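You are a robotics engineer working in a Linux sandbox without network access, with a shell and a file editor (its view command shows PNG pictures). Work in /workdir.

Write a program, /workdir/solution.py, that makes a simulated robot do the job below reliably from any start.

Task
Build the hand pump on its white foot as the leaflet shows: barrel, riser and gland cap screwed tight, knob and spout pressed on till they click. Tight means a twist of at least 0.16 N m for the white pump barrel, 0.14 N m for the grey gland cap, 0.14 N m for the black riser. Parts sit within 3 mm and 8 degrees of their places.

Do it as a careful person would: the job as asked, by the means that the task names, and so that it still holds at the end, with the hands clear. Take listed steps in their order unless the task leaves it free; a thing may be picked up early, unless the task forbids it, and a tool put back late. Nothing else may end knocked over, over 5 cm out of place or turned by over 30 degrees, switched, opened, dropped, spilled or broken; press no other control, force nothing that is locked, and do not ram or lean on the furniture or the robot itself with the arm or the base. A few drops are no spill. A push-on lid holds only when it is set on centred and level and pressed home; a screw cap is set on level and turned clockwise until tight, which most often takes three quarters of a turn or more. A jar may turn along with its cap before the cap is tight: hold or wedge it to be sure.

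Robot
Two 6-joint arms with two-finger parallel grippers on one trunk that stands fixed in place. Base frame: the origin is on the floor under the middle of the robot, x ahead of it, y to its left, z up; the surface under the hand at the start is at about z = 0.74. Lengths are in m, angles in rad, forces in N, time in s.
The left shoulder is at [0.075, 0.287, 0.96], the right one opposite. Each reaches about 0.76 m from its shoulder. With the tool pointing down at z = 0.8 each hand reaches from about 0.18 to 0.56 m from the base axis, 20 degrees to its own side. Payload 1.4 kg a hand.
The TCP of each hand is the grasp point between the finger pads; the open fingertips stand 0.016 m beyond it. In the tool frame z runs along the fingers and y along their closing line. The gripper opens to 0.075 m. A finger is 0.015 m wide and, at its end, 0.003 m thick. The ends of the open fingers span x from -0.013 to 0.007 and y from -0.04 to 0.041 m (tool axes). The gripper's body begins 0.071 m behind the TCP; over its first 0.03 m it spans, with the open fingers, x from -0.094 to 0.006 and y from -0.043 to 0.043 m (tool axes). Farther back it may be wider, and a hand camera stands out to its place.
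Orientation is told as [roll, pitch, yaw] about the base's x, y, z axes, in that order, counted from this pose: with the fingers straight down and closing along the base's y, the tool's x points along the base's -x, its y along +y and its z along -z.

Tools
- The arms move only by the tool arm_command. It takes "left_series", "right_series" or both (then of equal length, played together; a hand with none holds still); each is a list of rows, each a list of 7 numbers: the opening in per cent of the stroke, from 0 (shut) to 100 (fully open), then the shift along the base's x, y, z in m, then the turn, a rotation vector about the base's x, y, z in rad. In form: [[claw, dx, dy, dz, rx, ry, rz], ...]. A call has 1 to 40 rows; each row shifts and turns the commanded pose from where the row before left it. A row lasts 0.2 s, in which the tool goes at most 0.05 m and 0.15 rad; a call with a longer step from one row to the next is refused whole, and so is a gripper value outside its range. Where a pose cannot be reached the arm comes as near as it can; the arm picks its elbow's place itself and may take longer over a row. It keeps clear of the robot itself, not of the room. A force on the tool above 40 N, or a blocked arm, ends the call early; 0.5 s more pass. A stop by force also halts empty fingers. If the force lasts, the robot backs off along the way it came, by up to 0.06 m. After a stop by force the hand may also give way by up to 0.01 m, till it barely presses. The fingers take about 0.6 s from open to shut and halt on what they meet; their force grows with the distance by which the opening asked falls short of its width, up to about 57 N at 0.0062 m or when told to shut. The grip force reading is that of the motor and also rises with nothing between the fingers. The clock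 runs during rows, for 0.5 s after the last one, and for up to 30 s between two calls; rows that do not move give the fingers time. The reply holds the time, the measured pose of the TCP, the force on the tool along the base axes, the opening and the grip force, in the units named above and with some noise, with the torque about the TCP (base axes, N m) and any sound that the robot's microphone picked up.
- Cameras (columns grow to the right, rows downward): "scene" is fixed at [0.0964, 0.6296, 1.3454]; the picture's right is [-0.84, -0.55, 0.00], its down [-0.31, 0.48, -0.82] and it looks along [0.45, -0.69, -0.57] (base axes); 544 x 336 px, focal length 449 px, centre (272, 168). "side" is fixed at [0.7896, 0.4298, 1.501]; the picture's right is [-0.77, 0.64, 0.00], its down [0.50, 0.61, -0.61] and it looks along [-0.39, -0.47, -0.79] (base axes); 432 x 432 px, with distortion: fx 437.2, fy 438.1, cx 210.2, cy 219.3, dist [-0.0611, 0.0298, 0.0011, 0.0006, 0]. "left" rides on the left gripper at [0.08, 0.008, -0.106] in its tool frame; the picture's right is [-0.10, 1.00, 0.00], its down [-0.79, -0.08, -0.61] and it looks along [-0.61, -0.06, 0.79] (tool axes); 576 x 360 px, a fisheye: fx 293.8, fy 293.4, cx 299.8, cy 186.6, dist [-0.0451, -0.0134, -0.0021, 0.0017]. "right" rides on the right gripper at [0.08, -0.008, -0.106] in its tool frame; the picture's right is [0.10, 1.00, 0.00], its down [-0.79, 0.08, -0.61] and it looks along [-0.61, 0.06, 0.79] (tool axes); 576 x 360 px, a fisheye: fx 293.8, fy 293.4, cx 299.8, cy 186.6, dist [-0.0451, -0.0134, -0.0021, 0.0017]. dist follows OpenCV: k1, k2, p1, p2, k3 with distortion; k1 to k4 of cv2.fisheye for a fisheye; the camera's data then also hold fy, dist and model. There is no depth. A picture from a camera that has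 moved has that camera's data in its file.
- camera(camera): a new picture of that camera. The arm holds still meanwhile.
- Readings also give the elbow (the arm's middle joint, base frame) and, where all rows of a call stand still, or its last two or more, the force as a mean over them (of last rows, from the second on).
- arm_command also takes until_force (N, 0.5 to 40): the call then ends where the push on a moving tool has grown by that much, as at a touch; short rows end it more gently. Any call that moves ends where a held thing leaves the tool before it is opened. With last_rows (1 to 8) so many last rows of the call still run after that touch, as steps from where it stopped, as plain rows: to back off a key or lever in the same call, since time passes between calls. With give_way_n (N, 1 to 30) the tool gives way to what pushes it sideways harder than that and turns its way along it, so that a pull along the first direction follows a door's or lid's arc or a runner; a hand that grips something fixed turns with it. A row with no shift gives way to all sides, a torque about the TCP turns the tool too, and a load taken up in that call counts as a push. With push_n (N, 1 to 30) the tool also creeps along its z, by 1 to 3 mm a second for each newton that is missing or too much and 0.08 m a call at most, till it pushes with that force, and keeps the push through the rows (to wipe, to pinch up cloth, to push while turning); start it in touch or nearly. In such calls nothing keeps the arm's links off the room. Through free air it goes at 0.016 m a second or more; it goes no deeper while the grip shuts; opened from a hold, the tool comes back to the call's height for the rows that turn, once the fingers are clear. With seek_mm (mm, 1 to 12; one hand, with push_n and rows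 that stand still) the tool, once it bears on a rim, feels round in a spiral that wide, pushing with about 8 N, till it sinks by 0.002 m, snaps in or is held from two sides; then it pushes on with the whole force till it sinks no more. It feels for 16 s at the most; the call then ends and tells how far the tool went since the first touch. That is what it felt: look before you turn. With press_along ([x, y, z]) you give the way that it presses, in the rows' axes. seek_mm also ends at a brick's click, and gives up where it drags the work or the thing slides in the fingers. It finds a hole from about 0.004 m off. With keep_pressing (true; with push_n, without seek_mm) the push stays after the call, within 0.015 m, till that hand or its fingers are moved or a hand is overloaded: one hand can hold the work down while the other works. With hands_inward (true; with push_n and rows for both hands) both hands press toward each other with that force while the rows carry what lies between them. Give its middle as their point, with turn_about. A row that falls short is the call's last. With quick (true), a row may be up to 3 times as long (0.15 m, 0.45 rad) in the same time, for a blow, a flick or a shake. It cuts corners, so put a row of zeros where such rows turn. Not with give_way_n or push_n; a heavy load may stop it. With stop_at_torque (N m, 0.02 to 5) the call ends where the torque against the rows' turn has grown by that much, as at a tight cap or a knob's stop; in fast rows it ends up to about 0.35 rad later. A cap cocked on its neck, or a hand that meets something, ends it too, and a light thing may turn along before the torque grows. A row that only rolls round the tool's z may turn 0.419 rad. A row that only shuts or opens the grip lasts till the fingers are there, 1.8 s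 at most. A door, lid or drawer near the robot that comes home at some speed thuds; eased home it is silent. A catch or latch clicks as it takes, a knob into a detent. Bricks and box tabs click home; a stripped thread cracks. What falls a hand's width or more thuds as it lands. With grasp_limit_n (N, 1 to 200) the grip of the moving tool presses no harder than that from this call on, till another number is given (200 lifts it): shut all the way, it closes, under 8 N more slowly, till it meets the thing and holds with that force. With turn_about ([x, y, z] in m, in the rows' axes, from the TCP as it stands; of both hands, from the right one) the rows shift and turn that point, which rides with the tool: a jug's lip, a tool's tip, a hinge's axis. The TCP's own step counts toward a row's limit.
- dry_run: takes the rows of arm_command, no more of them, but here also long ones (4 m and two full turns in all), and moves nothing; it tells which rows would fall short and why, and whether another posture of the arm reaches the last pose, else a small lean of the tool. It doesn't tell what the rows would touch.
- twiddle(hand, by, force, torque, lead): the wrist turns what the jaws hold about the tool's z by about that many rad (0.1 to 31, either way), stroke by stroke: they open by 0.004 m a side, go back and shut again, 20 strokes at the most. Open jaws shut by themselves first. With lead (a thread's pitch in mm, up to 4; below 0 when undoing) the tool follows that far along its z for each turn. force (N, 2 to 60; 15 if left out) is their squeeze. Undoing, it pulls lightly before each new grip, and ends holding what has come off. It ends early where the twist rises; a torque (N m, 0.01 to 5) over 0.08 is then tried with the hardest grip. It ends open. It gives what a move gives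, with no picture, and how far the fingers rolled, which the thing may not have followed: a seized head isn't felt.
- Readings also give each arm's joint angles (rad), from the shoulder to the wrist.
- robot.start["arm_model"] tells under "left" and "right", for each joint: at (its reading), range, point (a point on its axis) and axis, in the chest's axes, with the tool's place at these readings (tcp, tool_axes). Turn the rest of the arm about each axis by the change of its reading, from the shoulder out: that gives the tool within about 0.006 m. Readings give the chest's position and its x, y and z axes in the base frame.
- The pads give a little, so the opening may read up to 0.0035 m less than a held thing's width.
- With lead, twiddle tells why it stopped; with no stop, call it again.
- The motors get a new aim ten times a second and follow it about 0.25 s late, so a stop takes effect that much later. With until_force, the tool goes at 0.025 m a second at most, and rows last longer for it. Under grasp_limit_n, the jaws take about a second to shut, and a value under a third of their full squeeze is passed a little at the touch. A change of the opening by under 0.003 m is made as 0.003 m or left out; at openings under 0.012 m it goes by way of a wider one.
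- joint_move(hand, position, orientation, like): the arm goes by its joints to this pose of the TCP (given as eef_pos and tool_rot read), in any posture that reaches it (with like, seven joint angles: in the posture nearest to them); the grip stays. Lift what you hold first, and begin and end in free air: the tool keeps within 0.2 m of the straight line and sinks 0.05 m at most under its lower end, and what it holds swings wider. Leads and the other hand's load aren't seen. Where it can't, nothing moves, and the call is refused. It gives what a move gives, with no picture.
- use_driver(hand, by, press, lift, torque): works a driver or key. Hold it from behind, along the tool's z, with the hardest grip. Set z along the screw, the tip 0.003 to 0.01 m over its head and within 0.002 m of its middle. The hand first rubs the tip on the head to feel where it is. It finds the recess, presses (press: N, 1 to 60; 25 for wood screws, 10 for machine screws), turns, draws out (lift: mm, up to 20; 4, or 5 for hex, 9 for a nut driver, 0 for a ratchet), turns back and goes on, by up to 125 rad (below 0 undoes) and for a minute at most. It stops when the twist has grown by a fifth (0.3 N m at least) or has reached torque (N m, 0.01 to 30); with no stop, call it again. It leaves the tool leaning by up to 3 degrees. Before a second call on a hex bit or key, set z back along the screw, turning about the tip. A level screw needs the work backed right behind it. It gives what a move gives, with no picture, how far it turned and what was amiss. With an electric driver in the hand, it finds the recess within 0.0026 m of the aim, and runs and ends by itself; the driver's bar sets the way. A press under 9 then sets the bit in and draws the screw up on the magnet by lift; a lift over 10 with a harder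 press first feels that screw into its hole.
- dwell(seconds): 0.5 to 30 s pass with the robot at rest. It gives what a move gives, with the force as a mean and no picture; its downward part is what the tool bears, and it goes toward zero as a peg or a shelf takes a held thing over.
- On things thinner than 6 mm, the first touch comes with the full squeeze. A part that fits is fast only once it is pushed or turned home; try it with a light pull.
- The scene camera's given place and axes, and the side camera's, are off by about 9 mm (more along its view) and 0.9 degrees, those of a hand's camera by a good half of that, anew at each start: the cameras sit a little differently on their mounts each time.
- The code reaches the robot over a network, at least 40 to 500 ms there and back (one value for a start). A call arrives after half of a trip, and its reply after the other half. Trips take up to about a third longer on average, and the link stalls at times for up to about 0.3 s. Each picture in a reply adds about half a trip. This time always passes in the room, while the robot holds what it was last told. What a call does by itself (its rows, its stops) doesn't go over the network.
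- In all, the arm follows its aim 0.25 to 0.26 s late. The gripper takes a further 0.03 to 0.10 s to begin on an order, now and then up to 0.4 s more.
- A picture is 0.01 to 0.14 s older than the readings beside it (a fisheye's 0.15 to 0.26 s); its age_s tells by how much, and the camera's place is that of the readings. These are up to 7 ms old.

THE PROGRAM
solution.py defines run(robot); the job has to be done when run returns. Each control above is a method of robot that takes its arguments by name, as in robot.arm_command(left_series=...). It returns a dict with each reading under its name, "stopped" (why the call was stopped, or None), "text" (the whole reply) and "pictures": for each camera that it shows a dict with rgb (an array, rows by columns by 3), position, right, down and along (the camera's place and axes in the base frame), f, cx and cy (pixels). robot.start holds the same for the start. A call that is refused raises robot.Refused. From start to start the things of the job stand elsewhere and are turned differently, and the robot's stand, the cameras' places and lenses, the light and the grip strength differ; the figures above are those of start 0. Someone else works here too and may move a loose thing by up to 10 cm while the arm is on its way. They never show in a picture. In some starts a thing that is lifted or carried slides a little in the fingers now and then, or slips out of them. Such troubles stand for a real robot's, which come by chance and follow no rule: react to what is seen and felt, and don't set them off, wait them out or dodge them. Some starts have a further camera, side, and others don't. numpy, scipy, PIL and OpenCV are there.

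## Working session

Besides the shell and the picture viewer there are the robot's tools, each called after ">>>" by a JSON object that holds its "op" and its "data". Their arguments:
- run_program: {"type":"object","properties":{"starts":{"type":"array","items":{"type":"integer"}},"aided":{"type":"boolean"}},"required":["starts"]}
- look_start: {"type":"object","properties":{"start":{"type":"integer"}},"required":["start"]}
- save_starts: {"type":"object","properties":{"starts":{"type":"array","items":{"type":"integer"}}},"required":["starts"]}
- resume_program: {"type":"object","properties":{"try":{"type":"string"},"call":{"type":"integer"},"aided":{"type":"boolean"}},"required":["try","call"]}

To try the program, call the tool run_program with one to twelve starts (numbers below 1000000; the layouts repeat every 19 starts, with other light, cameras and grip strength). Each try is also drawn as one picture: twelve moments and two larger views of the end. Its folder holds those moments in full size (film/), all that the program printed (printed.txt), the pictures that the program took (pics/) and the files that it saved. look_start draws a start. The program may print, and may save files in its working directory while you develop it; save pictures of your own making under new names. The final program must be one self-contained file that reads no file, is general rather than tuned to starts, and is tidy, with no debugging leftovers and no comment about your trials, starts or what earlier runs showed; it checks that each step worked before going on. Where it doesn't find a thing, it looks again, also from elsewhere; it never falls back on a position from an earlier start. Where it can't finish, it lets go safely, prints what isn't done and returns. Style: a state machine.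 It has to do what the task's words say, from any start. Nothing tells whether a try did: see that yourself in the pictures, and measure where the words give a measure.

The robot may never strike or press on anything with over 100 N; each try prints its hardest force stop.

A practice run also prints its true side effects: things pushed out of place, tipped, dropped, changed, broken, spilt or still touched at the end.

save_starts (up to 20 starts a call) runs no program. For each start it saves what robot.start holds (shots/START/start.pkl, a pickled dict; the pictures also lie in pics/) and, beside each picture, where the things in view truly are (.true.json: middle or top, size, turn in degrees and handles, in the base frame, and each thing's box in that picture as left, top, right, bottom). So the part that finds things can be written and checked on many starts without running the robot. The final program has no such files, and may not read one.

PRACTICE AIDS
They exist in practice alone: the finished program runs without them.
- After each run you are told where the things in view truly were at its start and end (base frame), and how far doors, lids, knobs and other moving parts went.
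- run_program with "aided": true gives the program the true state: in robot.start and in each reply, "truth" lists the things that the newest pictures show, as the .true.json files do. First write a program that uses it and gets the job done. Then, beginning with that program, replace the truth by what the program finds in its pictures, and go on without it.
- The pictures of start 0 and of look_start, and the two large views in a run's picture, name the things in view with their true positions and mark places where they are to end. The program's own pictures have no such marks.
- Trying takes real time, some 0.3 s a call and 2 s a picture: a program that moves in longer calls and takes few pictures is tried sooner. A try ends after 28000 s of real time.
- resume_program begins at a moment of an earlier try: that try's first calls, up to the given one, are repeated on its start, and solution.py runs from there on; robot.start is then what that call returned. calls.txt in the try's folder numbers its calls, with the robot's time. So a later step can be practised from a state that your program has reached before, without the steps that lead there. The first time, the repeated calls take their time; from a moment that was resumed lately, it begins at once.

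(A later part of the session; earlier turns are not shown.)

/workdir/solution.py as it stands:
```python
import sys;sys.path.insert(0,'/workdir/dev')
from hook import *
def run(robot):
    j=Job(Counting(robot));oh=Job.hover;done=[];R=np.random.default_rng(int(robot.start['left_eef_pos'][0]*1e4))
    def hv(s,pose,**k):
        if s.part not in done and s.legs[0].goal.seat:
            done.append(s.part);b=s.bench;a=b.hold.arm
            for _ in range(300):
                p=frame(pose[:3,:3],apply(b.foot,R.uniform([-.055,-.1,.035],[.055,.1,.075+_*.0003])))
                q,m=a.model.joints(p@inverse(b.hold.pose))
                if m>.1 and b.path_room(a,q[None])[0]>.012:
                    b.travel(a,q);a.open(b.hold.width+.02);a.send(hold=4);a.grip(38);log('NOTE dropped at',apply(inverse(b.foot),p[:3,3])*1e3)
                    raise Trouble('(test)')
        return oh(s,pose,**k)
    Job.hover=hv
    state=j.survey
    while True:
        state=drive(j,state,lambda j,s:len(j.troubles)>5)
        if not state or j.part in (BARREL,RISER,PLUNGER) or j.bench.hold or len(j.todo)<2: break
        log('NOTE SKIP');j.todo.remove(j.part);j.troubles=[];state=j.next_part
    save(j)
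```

```bash
cd /workdir && ls && wc -l src/*.py && cat build.py && ls -la runs/038_start16/ | head -20 && df -h /workdir | tail -1
```

```text
__pycache__
build.py
crop.py
dev
e.py
ed.py
final_v1.py
kin0.py
lib.py
log.txt
mont.py
pics
runs
shots
solution.py
src
start0
t1.py
t2.py
t3.py
t4.py
t5.py
t6.py
t7.py
t8.py
tab.py
up.py
v
   140 src/10_geometry.py
   192 src/20_shapes.py
   109 src/25_models.py
    72 src/27_parts.py
   187 src/30_vision.py
    76 src/40_arm.py
   279 src/45_motion.py
    85 src/50_foot.py
   103 src/55_colours.py
   138 src/60_finding.py
   361 src/70_bench.py
   306 src/75_planning.py
   422 src/80_job.py
  2470 total
# build.py [final]: joins src/*.py into lib.py (and into solution.py with 'final')
import glob,sys
t='\n\n'.join(open(f).read().strip('\n')+'\n' for f in sorted(glob.glob('/workdir/src/*.py')))
open('/workdir/lib.py','w').write(t)
if 'final' in sys.argv: open('/workdir/solution.py','w').write(t)
total 86688
drwxr-xr-x  4 agent agent     4096 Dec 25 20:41 .
drwxr-xr-x 87 agent agent     4096 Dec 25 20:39 ..
drwxr-xr-x  2 agent agent     4096 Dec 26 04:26 .link
-rw-r--r--  1 agent agent 44291799 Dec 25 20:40 0.ck
-rw-r--r--  1 agent agent 44303181 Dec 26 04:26 1.ck
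-rw-r--r--  1 agent agent   143170 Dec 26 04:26 log.txt
drwxr-xr-x  2 agent agent     4096 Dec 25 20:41 pics
-rw-r--r--  1 agent agent        0 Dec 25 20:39 printed.txt
-rw-r--r--  1 agent agent     1096 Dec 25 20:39 solution.py
/dev/vda        252G   21G   61G  26% /
```

```bash
cd /workdir && cat src/10_geometry.py src/20_shapes.py src/25_models.py src/27_parts.py
```

```text
"""Builds the hand pump on its foot.

The hand cameras measure everything by fitting the outlines of known shapes. The fixed foot
serves as the reference against which both arms are calibrated while they work. A state machine
takes each part through: find, plan, pick, (lay down and take anew), set in, fasten, check.
Units are m, rad, N and s. Poses are 4 x 4 matrices, often whole stacks of them.
"""
from contextlib import suppress
from copy import copy
from dataclasses import dataclass, field
from itertools import product

import cv2
import numpy as np
from scipy import ndimage
from scipy.spatial import ConvexHull
from scipy.spatial.transform import Rotation

MM = 0.001
DEG = np.pi / 180
UP = np.array([0.0, 0.0, 1.0])
TABLE_Z = 0.74
HANDS = ("left", "right")
SIDE = {"left": 1, "right": -1}
OTHER = {"left": "right", "right": "left"}
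TOOL_DOWN = np.diag([-1.0, 1.0, -1.0])


class Trouble(Exception):
    """A step didn't work out."""


# ---------------------------------------------------------------------------- geometry

def norm(v):
    return np.sqrt(np.sum(np.square(v), axis=-1))


def unit(v):
    return v / (norm(v)[..., None] + 1e-12)


def rot(vector):
    vector = np.array(vector, float)
    return Rotation.from_rotvec(vector.reshape(-1, 3)).as_matrix().reshape(vector.shape + (3,))


def rotvec(matrix):
    return Rotation.from_matrix(np.array(matrix).reshape(-1, 3, 3)).as_rotvec().reshape(matrix.shape[:-1])


def rot_about(axis, angle):
    i, j = (axis + 1) % 3, (axis + 2) % 3
    matrix = np.zeros(np.shape(angle) + (3, 3))
    matrix[..., axis, axis] = 1
    matrix[..., i, i] = matrix[..., j, j] = np.cos(angle)
    matrix[..., j, i] = np.sin(angle)
    matrix[..., i, j] = -matrix[..., j, i]
    return matrix


def rot_x(angle):
    return rot_about(0, angle)


def rot_y(angle):
    return rot_about(1, angle)


def rot_z(angle):
    return rot_about(2, angle)


def rot_between(a, b):
    """The shortest turn that takes direction a to direction b."""
    return rot(unit(np.cross(a, b)) * angle_between(a, b))


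def angle_between(a, b):
    return np.arctan2(norm(np.cross(a, b)), np.sum(a * b, axis=-1))


def wrap(angle):
    return (angle + np.pi) % (2 * np.pi) - np.pi


def frame(turn=np.eye(3), place=(0, 0, 0)):
    pose = np.zeros(np.broadcast_shapes(np.shape(turn)[:-2], np.shape(place)[:-1]) + (4, 4))
    pose[..., :3, :3], pose[..., :3, 3], pose[..., 3, 3] = turn, place, 1
    return pose


def inverse(pose):
    back = np.swapaxes(pose[..., :3, :3], -1, -2)
    return frame(back, -(back @ pose[..., :3, 3:])[..., 0])


def apply(pose, points):
    """Points moved by a pose; a stack of poses gives a stack of point sets."""
    if pose.ndim == 2:
        return points @ pose[:3, :3].T + pose[:3, 3]
    return points @ np.swapaxes(pose[..., :3, :3], -1, -2) + pose[..., None, :3, 3]


def shifted(pose, offset):
    return frame(pose[..., :3, :3], pose[..., :3, 3] + offset)


def twist(step):
    return frame(rot(step[..., 3:]), step[..., :3])


def nudged(pose, step):
    """The pose shifted by step[:3] and turned about its own origin by step[3:]."""
    return frame(rot(step[..., 3:]) @ pose[..., :3, :3], pose[..., :3, 3] + step[..., :3])


def difference(a, b):
    """The step that nudges pose b to pose a."""
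    turn = rotvec(a[..., :3, :3] @ np.swapaxes(b[..., :3, :3], -1, -2))
    return np.concatenate([a[..., :3, 3] - b[..., :3, 3], turn], axis=-1)


def turned_about(pose, centre, turn):
    return frame(turn, centre - turn @ centre) @ pose


def tilted_tool(place, heading, tilt):
    """A tool pose whose fingers lean from straight down toward the heading."""
    return frame(rot_z(heading) @ rot_y(-np.asarray(tilt)) @ TOOL_DOWN, place)


def circle(count, start=0.0, end=2 * np.pi):
    angles = start + (end - start) * (np.arange(count) + 0.5) / count
    return np.stack([np.cos(angles), np.sin(angles), 0 * angles], axis=1)


def line(a, b, count):
    share = (np.arange(count)[:, None] + 0.5) / count
    return np.asarray(a, float) * (1 - share) + np.asarray(b, float) * share
# ---------------------------------------------------------------------------- shapes
# A shape gives the signed distance of points to its surface, the edges that an eye at some place
# could see on it, as points with tangents, and lumps: sets of points whose convex hulls cover it.
# All are in the shape's own frame.

def join_edges(pieces):
    return np.vstack([p for p, _ in pieces]), np.vstack([t for _, t in pieces])


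def ring_edge(centre, radius, spacing, start=0.0, end=2 * np.pi):
    out = circle(max(6, int((end - start) * radius / spacing)), start, end)
    return centre + radius * out, np.cross(UP, out)


def line_edge(a, b, spacing):
    count = max(1, int(norm(np.subtract(b, a)) / spacing))
    return line(a, b, count), np.tile(unit(np.subtract(b, a)), (count, 1))


class Lathe:
    """A solid of revolution about z. Its profile, (radius, height) in mm, runs outward along the
    bottom, up the outside and back in; creases are the corners that show as lines."""
    CELL, BORDER = 0.2 * MM, 40 * MM

    def __init__(self, profile, creases=()):
        self.profile, self.creases = np.array(profile, float) * MM, creases
        self.radius, self.height = self.profile.max(axis=0)
        self.middle = UP * self.height / 2
        self.bound = np.hypot(self.radius, self.height / 2)
        self.sides = np.roll(self.profile, -1, axis=0) - self.profile
        self.normals = unit(self.sides[:, ::-1] * [1, -1])
        self.lumps = [np.vstack([circle(14) * r + UP * z for r, z in (corner, corner + side)])
                      for corner, side, normal in zip(self.profile, self.sides, self.normals) if normal[0] > 0.2]
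        self.field = None

    def distance(self, points):
        if self.field is None:
            size = (np.array([self.radius, self.height + self.BORDER]) + self.BORDER) / self.CELL
            solid = np.zeros(size.astype(int)[::-1], np.uint8)
            corners = (self.profile + [0, self.BORDER]) / self.CELL
            cv2.fillPoly(solid, [np.rint(corners * 16).astype(np.int32)], 1, shift=4)
            self.field = self.CELL * (ndimage.distance_transform_edt(1 - solid)
                                      - np.maximum(ndimage.distance_transform_edt(solid) - 1, 0))
        col = np.hypot(points[..., 0], points[..., 1]) / self.CELL + 0.5
        row = (points[..., 2] + self.BORDER) / self.CELL + 0.5
        return self.field[np.clip(row, 0, self.field.shape[0] - 1).astype(int),
                          np.minimum(col, self.field.shape[1] - 1).astype(int)]

    def edges(self, eye, spacing):
        pieces = []
        away, bearing = np.hypot(eye[0], eye[1]) + 1e-9, np.arctan2(eye[1], eye[0])
        for i, (r, z) in enumerate(self.profile):
            if r > 0:
                points, tangents = ring_edge(UP * z, r, spacing)
                sight = np.stack([points[:, :2] @ eye[:2] / r - r, eye[2] - points[:, 2]], axis=1)
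                before, after = (sight @ self.normals[[i - 1, i]].T > 0).T
                shown = before | after if i in self.creases else before ^ after
                pieces.append((points[shown], tangents[shown]))
            outward, upward = self.normals[i]
            if outward > 0.2 and norm(self.sides[i]) > 0.8 * spacing:
                cosine = (r - upward / outward * (eye[2] - z)) / away
                if abs(cosine) < 1:
                    r2, z2 = self.profile[i] + self.sides[i]
                    for angle in bearing + np.array([1, -1]) * np.arccos(cosine):
                        out = np.array([np.cos(angle), np.sin(angle), 0])
                        pieces.append(line_edge(out * r + UP * z, out * r2 + UP * z2, spacing))
        return join_edges(pieces)

    def resting_turns(self):
        """How it can lie on a table: on either end, or on a side of its convex outline that has
        the centre of its mass above it."""
        cells = np.mgrid[0:self.radius:0.5 * MM, 0:1, 0:self.height:0.5 * MM].reshape(3, -1).T
        centre = np.array([0, np.average(cells[:, 2], weights=cells[:, 0] * (self.distance(cells) <= 0))])
        outline = np.vstack([self.profile, self.profile * [-1, 1]])
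        hull = ConvexHull(outline)
        tilts = [np.arctan2(outward, -upward) for (outward, upward, _), (a, b) in zip(hull.equations, outline[hull.simplices])
                 if outward > 0.1 and min((centre - a) @ unit(b - a), (centre - b) @ unit(a - b)) > MM]
        return [rot_y(tilt) for tilt in [0.0, *sorted(tilts), np.pi]]

    def skin(self, spacing):
        """Points spread over the surface, and their normals."""
        pieces = []
        for corner, side, normal in zip(self.profile, self.sides, self.normals):
            for r, z in line(corner, corner + side, max(1, round(norm(side) / spacing))):
                if r > 0:
                    out = circle(max(5, int(2 * np.pi * r / spacing)))
                    pieces.append((out * r + UP * z, out * normal[0] + UP * normal[1]))
        return join_edges(pieces)


class Spout:
    """A turned stem along z with a bent tube on top, whose hook points along x."""

    def __init__(self, stem, tube, bend, sweep, tail):
        self.stem, self.tube = stem, tube * MM
        angles = np.linspace(0, sweep * DEG, 25)
        self.tangents = np.stack([np.sin(angles), 0 * angles, np.cos(angles)], axis=1)
        self.path = UP * stem.height + bend * MM * np.stack(
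            [1 - np.cos(angles), 0 * angles, np.sin(angles)], axis=1)
        end = self.path[-1] + self.tangents[-1] * tail * MM
        self.path = np.vstack([self.path, line(self.path[-1], end, 3), end])
        self.tangents = np.vstack([self.tangents, np.tile(self.tangents[-1], (4, 1))])
        self.radius, self.height = stem.radius, self.path[:, 2].max() + self.tube
        self.middle = np.array([0.4 * bend * MM, 0, 0.55 * self.height])
        self.bound = max(norm(self.middle), norm(self.path - self.middle).max()) + self.tube
        self.lumps = stem.lumps + [np.vstack([self.path[i] + self.tube * self.tube_ring(i, 10) for i in (k, k + 4)])
                                   for k in range(0, len(self.path) - 4, 4)]

    def distance(self, points):
        nearest = self.stem.distance(points)
        for centre in self.path[:-3:2]:
            nearest = np.minimum(nearest, norm(points - centre) - self.tube)
        return nearest

    def resting_turns(self):
        return [rot_x(side * 93 * DEG) @ rot_z(-side * 1.5 * DEG) for side in (1, -1)]

    def tube_ring(self, index, count):
        across = np.cross(self.tangents[index], [0, 1, 0])
        return circle(count)[:, :2] @ np.array([across, [0, 1, 0]])

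    def edges(self, eye, spacing):
        points, tangents = self.stem.edges(eye, spacing)
        below = points[:, 2] < self.stem.height - 1e-6
        every = max(1, round(spacing / norm(self.path[1] - self.path[0])))
        path, along = self.path[:-1:every], self.tangents[:-1:every]
        across = self.tube * unit(np.cross(along, path - eye))
        out = self.tube_ring(-1, max(6, int(2 * np.pi * self.tube / spacing)))
        return join_edges([(points[below], tangents[below]), (path + across, along),
                           (path - across, along),
                           (self.path[-1] + self.tube * out, np.cross(self.tangents[-1], out))])

    def skin(self, spacing):
        every = max(1, round(spacing / norm(self.path[1] - self.path[0])))
        pieces = [self.stem.skin(spacing)]
        for index in range(len(self.path) - 1, 0, -every):
            out = self.tube_ring(index, max(5, int(2 * np.pi * self.tube / spacing)))
            pieces.append((self.path[index] + self.tube * out, out))
        return join_edges(pieces)


class Convex:
    """The convex hull of some corners, given in mm."""

    def __init__(self, corners):
        self.corners = np.array(corners, float) * MM
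        self.hull = ConvexHull(self.corners)
        self.middle = self.corners.mean(axis=0)
        self.bound = norm(self.corners - self.middle).max()
        self.lumps = [np.vstack([self.corners] + [line(a, b, 2) for a in self.corners for b in self.corners])]

    def distance(self, points):
        return (points @ self.hull.equations[:, :3].T + self.hull.equations[:, 3]).max(axis=-1)

    def surface(self, spacing):
        """Points spread over the surface, corners first."""
        faces = self.corners[self.hull.simplices]
        ribs = np.vstack([line(face[i - 1], face[i], 24) for face in faces for i in range(3)])
        inner = np.vstack([line(face[0], end, 12) for face in faces for end in line(face[1], face[2], 12)])
        points = list(self.corners)
        for point in np.vstack([ribs, inner]):
            if norm(np.array(points) - point).min() > spacing:
                points.append(point)
        return np.array(points)


def box(xs, ys, zs):
    return Convex([(x, y, z) for x in xs for y in ys for z in zs])


@dataclass
class Body:
    """A shape at a pose."""
    shape: object
    pose: np.ndarray

    def distance(self, points):
        return self.shape.distance(apply(inverse(self.pose), points))

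    def hides(self, points, eye, slack):
        """For which points the line of sight passes the surface nearer than the slack."""
        sight, length = unit(eye - points), norm(eye - points)
        to_middle = apply(self.pose, self.shape.middle) - points
        along = np.sum(to_middle * sight, axis=1)
        half = np.sqrt(np.maximum((self.shape.bound + 2 * MM) ** 2 - norm(to_middle) ** 2 + along ** 2, 0))
        first, last = np.maximum(along - half, 0), np.minimum(along + half, length - 25 * MM)
        hidden = last > first
        if hidden.any():
            steps = first[hidden, None] + (last - first)[hidden, None] * np.linspace(0.1, 1, 36) ** 2
            samples = points[hidden, None] + steps[..., None] * sight[hidden, None]
            hidden[hidden] = self.distance(samples).min(axis=1) < slack
        return hidden
class Foot:
    """The foot on its board. The origin is under the board's middle, x runs toward the hose and
    y toward the big boss."""
    middle, bound = np.array([0, 0, 20 * MM]), 118 * MM

    def __init__(self, board=(54.9, 100, 18, 6), plate=(30.7, 48, -48, 29.1), screws=(42.9, 88.1, 20, -8.1, 3.6),
                 big=(39.9, 13, 17, 43.4), small=(-45.2, 3.9, 10.7, 43.6)):
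        self.board, self.plate, self.screws = (np.array(x) * MM for x in (board, plate, screws))
        self.levels = self.board[2], self.plate[3]
        self.bosses = [Body(Lathe([(bore, plate[3]), (outer, plate[3]), (outer, top), (bore, top)], (2, 3)),
                            frame(place=(0, y * MM, 0))) for y, bore, outer, top in (big, small)]
        slab = box((-board[0], board[0]), (-board[1], board[1]), (0, board[2]))
        oval = np.vstack([circle(16) * plate[0] + [0, y, z] for y in plate[1:3] for z in (board[2], plate[3])])
        self.lumps = [*slab.lumps, oval * MM] + [apply(boss.pose, boss.shape.lumps[0]) for boss in self.bosses]

    def distance(self, points):
        x, y, z = np.moveaxis(points, -1, 0)
        half_x, half_y, board_top, _ = self.board
        radius, front, back, plate_top = self.plate
        board = np.maximum(np.maximum(abs(x) - half_x, abs(y) - half_y), z - board_top)
        plate = np.maximum(np.hypot(x, y - np.clip(y, back, front)) - radius, z - plate_top)
        return np.min([board, plate] + [boss.distance(points) for boss in self.bosses], axis=0)

    def edges(self, eye, spacing):
        half_x, half_y, board_top, corner = self.board
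        radius, front, back, plate_top = self.plate
        wide = 1.8 * spacing
        pieces = []
        for s in (1, -1):
            for z in (0, board_top):
                pieces += [line_edge((s * half_x, corner - half_y, z), (s * half_x, half_y - corner, z), wide),
                           line_edge((corner - half_x, s * half_y, z), (half_x - corner, s * half_y, z), wide)]
            for z in (board_top, plate_top):
                pieces += [line_edge((s * radius, back, z), (s * radius, front, z), wide),
                           ring_edge((0, front if s > 0 else back, z), radius, wide,
                                     np.pi * (s < 0), np.pi * (1 + (s < 0)))]
            x, y, plate_x, plate_y, head = self.screws
            for centre in ((s * x, y, board_top), (s * x, -y, board_top), (s * plate_x, plate_y, plate_top)):
                pieces.append(ring_edge(centre, head, spacing))
        for boss in self.bosses:
            points, tangents = boss.shape.edges(eye - boss.pose[:3, 3], spacing)
            upper = points[:, 2] > plate_top + MM
            pieces.append((apply(boss.pose, points[upper]), tangents[upper]))
        return join_edges(pieces)


# One finger in mm, in the tool's frame, with y counted from the finger's inner face.
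TIP_BACK, TIP_FRONT, TIP_OUTER = (-6.6, -0.3, 16.4), (6.3, -0.2, 16.2), (7.2, 1.8, 15.5)
KNEE, HEEL, ROOT = (7.8, 6.4, -12.4), (-64.6, 2.6, -49.7), (8.1, 20.5, -47.0)
FINGER = (Convex([TIP_BACK, TIP_FRONT, TIP_OUTER, KNEE, (-6.6, 1.8, 15.5), (7.5, 0.8, -12.4),
                  (-32, 0.8, -12.4), (-32, 5, -12.4)]),
          Convex([KNEE, HEEL, ROOT, (7.5, 0.8, -12.4), (-32, 0.8, -12.4), (-32, 5, -12.4), (8, 3, -47),
                  (-64.6, 18, -49.7)]),
          Convex([(x, y, z) for x, z in ((-58, -40), (-96, -51), (-96, -66), (8, -66), (8, -47)) for y in (3, 23)]))
PALM = box((-96, 8), (-44, 44), (-90, -62))
MOTOR = box((-78, -10), (-34, 34), (-200, -90))
CAMERA_CASE = Convex([(x, y, z) for x, z in ((91, -97), (69, -114), (107, -119), (86, -135)) for y in (-22, 22)])
CAMERA_BAR = box((-10, 75), (-16, 16), (-128, -116))
GRIPPER_BODY = (PALM, MOTOR, CAMERA_CASE, CAMERA_BAR)


def finger_poses(width):
    return [frame(np.diag([1, s, 1]), (0, s * width / 2, 0)) for s in (1, -1)]


def gripper_skin():
    """Points on the shut gripper, the way each moves as it opens, and how much each stands for."""
    pieces = []
    for side in (1, -1):
        for piece, spacing, girth in zip(FINGER, (6.5 * MM, 17 * MM, 27 * MM), (0, 3 * MM, 6 * MM)):
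            pieces += [(*point * [1, side, 1], side / 2, girth) for point in piece.surface(spacing)]
    for piece in GRIPPER_BODY:
        pieces += [(*point, 0, 8 * MM) for point in piece.surface(30 * MM)]
    pieces = np.array(pieces)
    return pieces[:, :3], pieces[:, 3:4] * [0, 1, 0], pieces[:, 4]


def gripper_points(tools, widths):
    return apply(tools, SKIN + SKIN_OPENS * np.asarray(widths)[..., None, None])


def gripper_bodies(tool, width):
    return ([Body(piece, tool @ pose) for pose in finger_poses(width) for piece in FINGER]
            + [Body(piece, tool) for piece in GRIPPER_BODY])


class FingerOutline:
    """The edges of both open fingers that their own camera sees."""
    middle, bound = np.zeros(3), 0.0

    def __init__(self, width):
        pieces = []
        for a, b, first, last in ((TIP_BACK, HEEL, 0.04, 0.6), (TIP_OUTER, KNEE, 0.08, 0.9), (KNEE, ROOT, 0.08, 0.9),
                                  (TIP_FRONT, TIP_BACK, 0.25, 0.85), (TIP_FRONT, TIP_OUTER, 0, 1)):
            a, b = np.array(a) * MM, np.array(b) * MM
            points, tangents = line_edge(a + first * (b - a), a + last * (b - a), 2.2 * MM)
            pieces += [(apply(pose, points), tangents @ pose[:3, :3]) for pose in finger_poses(width)]
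        self.points, self.tangents = join_edges(pieces)

    def distance(self, points):
        return np.ones(points.shape[:-1])

    def edges(self, eye, spacing):
        return self.points, self.tangents


FOOT = Foot()
SKIN, SKIN_OPENS, SKIN_GIRTH = gripper_skin()
LINK_GIRTH = 42 * MM
# ---------------------------------------------------------------------------- the parts

@dataclass(eq=False)
class Part:
    """A part of the pump. Its frame has the origin under its middle and z up, as it is built in.

    colours  the colour classes that it shows
    bands    where the fingers may take it: (lowest, highest, radius) in mm
    seat     where its origin ends, in mm in the foot's frame
    entry    how far above the seat it is clear of what it goes on or in, in mm
    rims     the heights above the seat at which it may catch on the way down, in mm
    perch    how far above the seat it comes to rest before it is fastened, in mm
    joint    "loose", "screw" or "click"
    """
    name: str
    shape: object
    colours: tuple
    bands: tuple
    seat: tuple
    entry: float
    rims: tuple
    perch: float = 0.0
    joint: str = "loose"
    rests: list = field(init=False)

    def __post_init__(self):
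        self.bands, self.seat, self.entry, self.rims, self.perch = (
            np.array(x) * MM for x in (self.bands, self.seat, self.entry, self.rims, self.perch))
        self.skin, self.skin_normals = self.shape.skin(2.5 * MM)
        self.round = isinstance(self.shape, Lathe)
        self.rests = []
        for turn in self.shape.resting_turns():
            middle, lowest = turn @ self.shape.middle, (self.shape.skin(MM)[0] @ turn[2]).min()
            self.rests.append(frame(turn, (-middle[0], -middle[1], TABLE_Z - lowest)))


def valve(radius, bevel):
    return Lathe([(0, 0), (1.8, 0), (3.15, 1.35), (3.15, 13), (radius, 13), (radius, 22.9 - bevel),
                  (radius - bevel, 22.9), (0, 22.9)], (4,))


BIG_BOSS, SMALL_BOSS = 39.9, -45.2
STRAINER = Part("green strainer",
                Lathe([(3.85, 0), (11.4, 0), (12.7, 1.3), (12.7, 14), (14.9, 14), (14.9, 21.8), (3.85, 21.8)], (4, 5, 6)),
                ("green",), [(14, 22, 15)], (0, BIG_BOSS, 30), 14, [13.4])
INLET_VALVE = Part("red inlet valve", valve(12.4, 1.75), ("red",), [(13, 21.5, 12.5)], (0, BIG_BOSS, 38.5), 13, [13.3])
OUTLET_VALVE = Part("yellow outlet valve", valve(8, 2.2), ("yellow",), [(13, 21, 8)], (0, SMALL_BOSS, 30.6), 13, [13])
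BARREL = Part("white barrel",
              Lathe([(19.3, 0), (24.4, 0), (25.1, 0.7), (25.1, 15.2), (22, 18.9), (22, 72), (21.4, 73), (21.4, 84),
                     (20.8, 84.7), (17.7, 84.7), (17.7, 1.6)], (0, 9, 10)),
              ("white",), [(22, 72, 22)], (0, BIG_BOSS, 30.5), 31, [12.9], 7.6, "screw")
RISER = Part("black riser",
             Lathe([(13, 0), (15.9, 0), (16.9, 1), (16.9, 27.2), (13, 34.5), (13, 51.3), (12.2, 52.1), (7, 52.1),
                    (7, 30), (13, 26)], (7,)),
             ("black",), [(2, 27, 17), (39, 51, 13)], (0, SMALL_BOSS, 30.2), 24, [13.3], 7.5, "screw")
PLUNGER = Part("plunger",
               Lathe([(0, 0), (16.3, 0), (17, 0.7), (17, 13.2), (16.3, 13.9), (4.85, 13.9), (4.85, 83.7), (4.3, 84.2),
                      (0, 84.2)], (5,)),
               ("black", "metal"), [(18, 83, 5)], (0, BIG_BOSS, 70.8), 45, [44.4])
CAP = Part("grey gland cap",
           Lathe([(22, 0), (27, 0), (27, 16.1), (25, 18.1), (5.8, 18.1), (5.8, 13), (22, 13)], (0, 4)),
           ("grey",), [(1, 16, 27)], (0, BIG_BOSS, 103.3), 50, [39, 12], 7.5, "screw")
KNOB = Part("blue knob",
            Lathe([(5, 0), (9.7, 0), (9.7, 9), (17.3, 11.8), (17.85, 12.7), (17.85, 21), (14.6, 25.6), (0, 25.6),
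                   (0, 14), (5, 14)], (0,)),
            ("blue",), [(12.5, 21, 18)], (0, BIG_BOSS, 142.3), 13, [12.7], 1.5, "click")
SPOUT = Part("spout",
             Spout(Lathe([(0, 0), (5, 0), (5.7, 0.7), (5.7, 16), (9.4, 16), (9.4, 27.6), (5.7, 27.6), (5.7, 65),
                          (0, 65)], (4, 5)), 5.7, 22.3, 175, 4.3),
             ("metal",), [(37, 65, 6)], (0, SMALL_BOSS, 66.3), 16, [16], 1.5, "click")
PARTS = (STRAINER, INLET_VALVE, OUTLET_VALVE, BARREL, RISER, PLUNGER, CAP, KNOB, SPOUT)
HOSTS = {**{part: [None] for part in PARTS}, PLUNGER: [BARREL], CAP: [PLUNGER, BARREL], KNOB: [PLUNGER], SPOUT: [RISER]}
```

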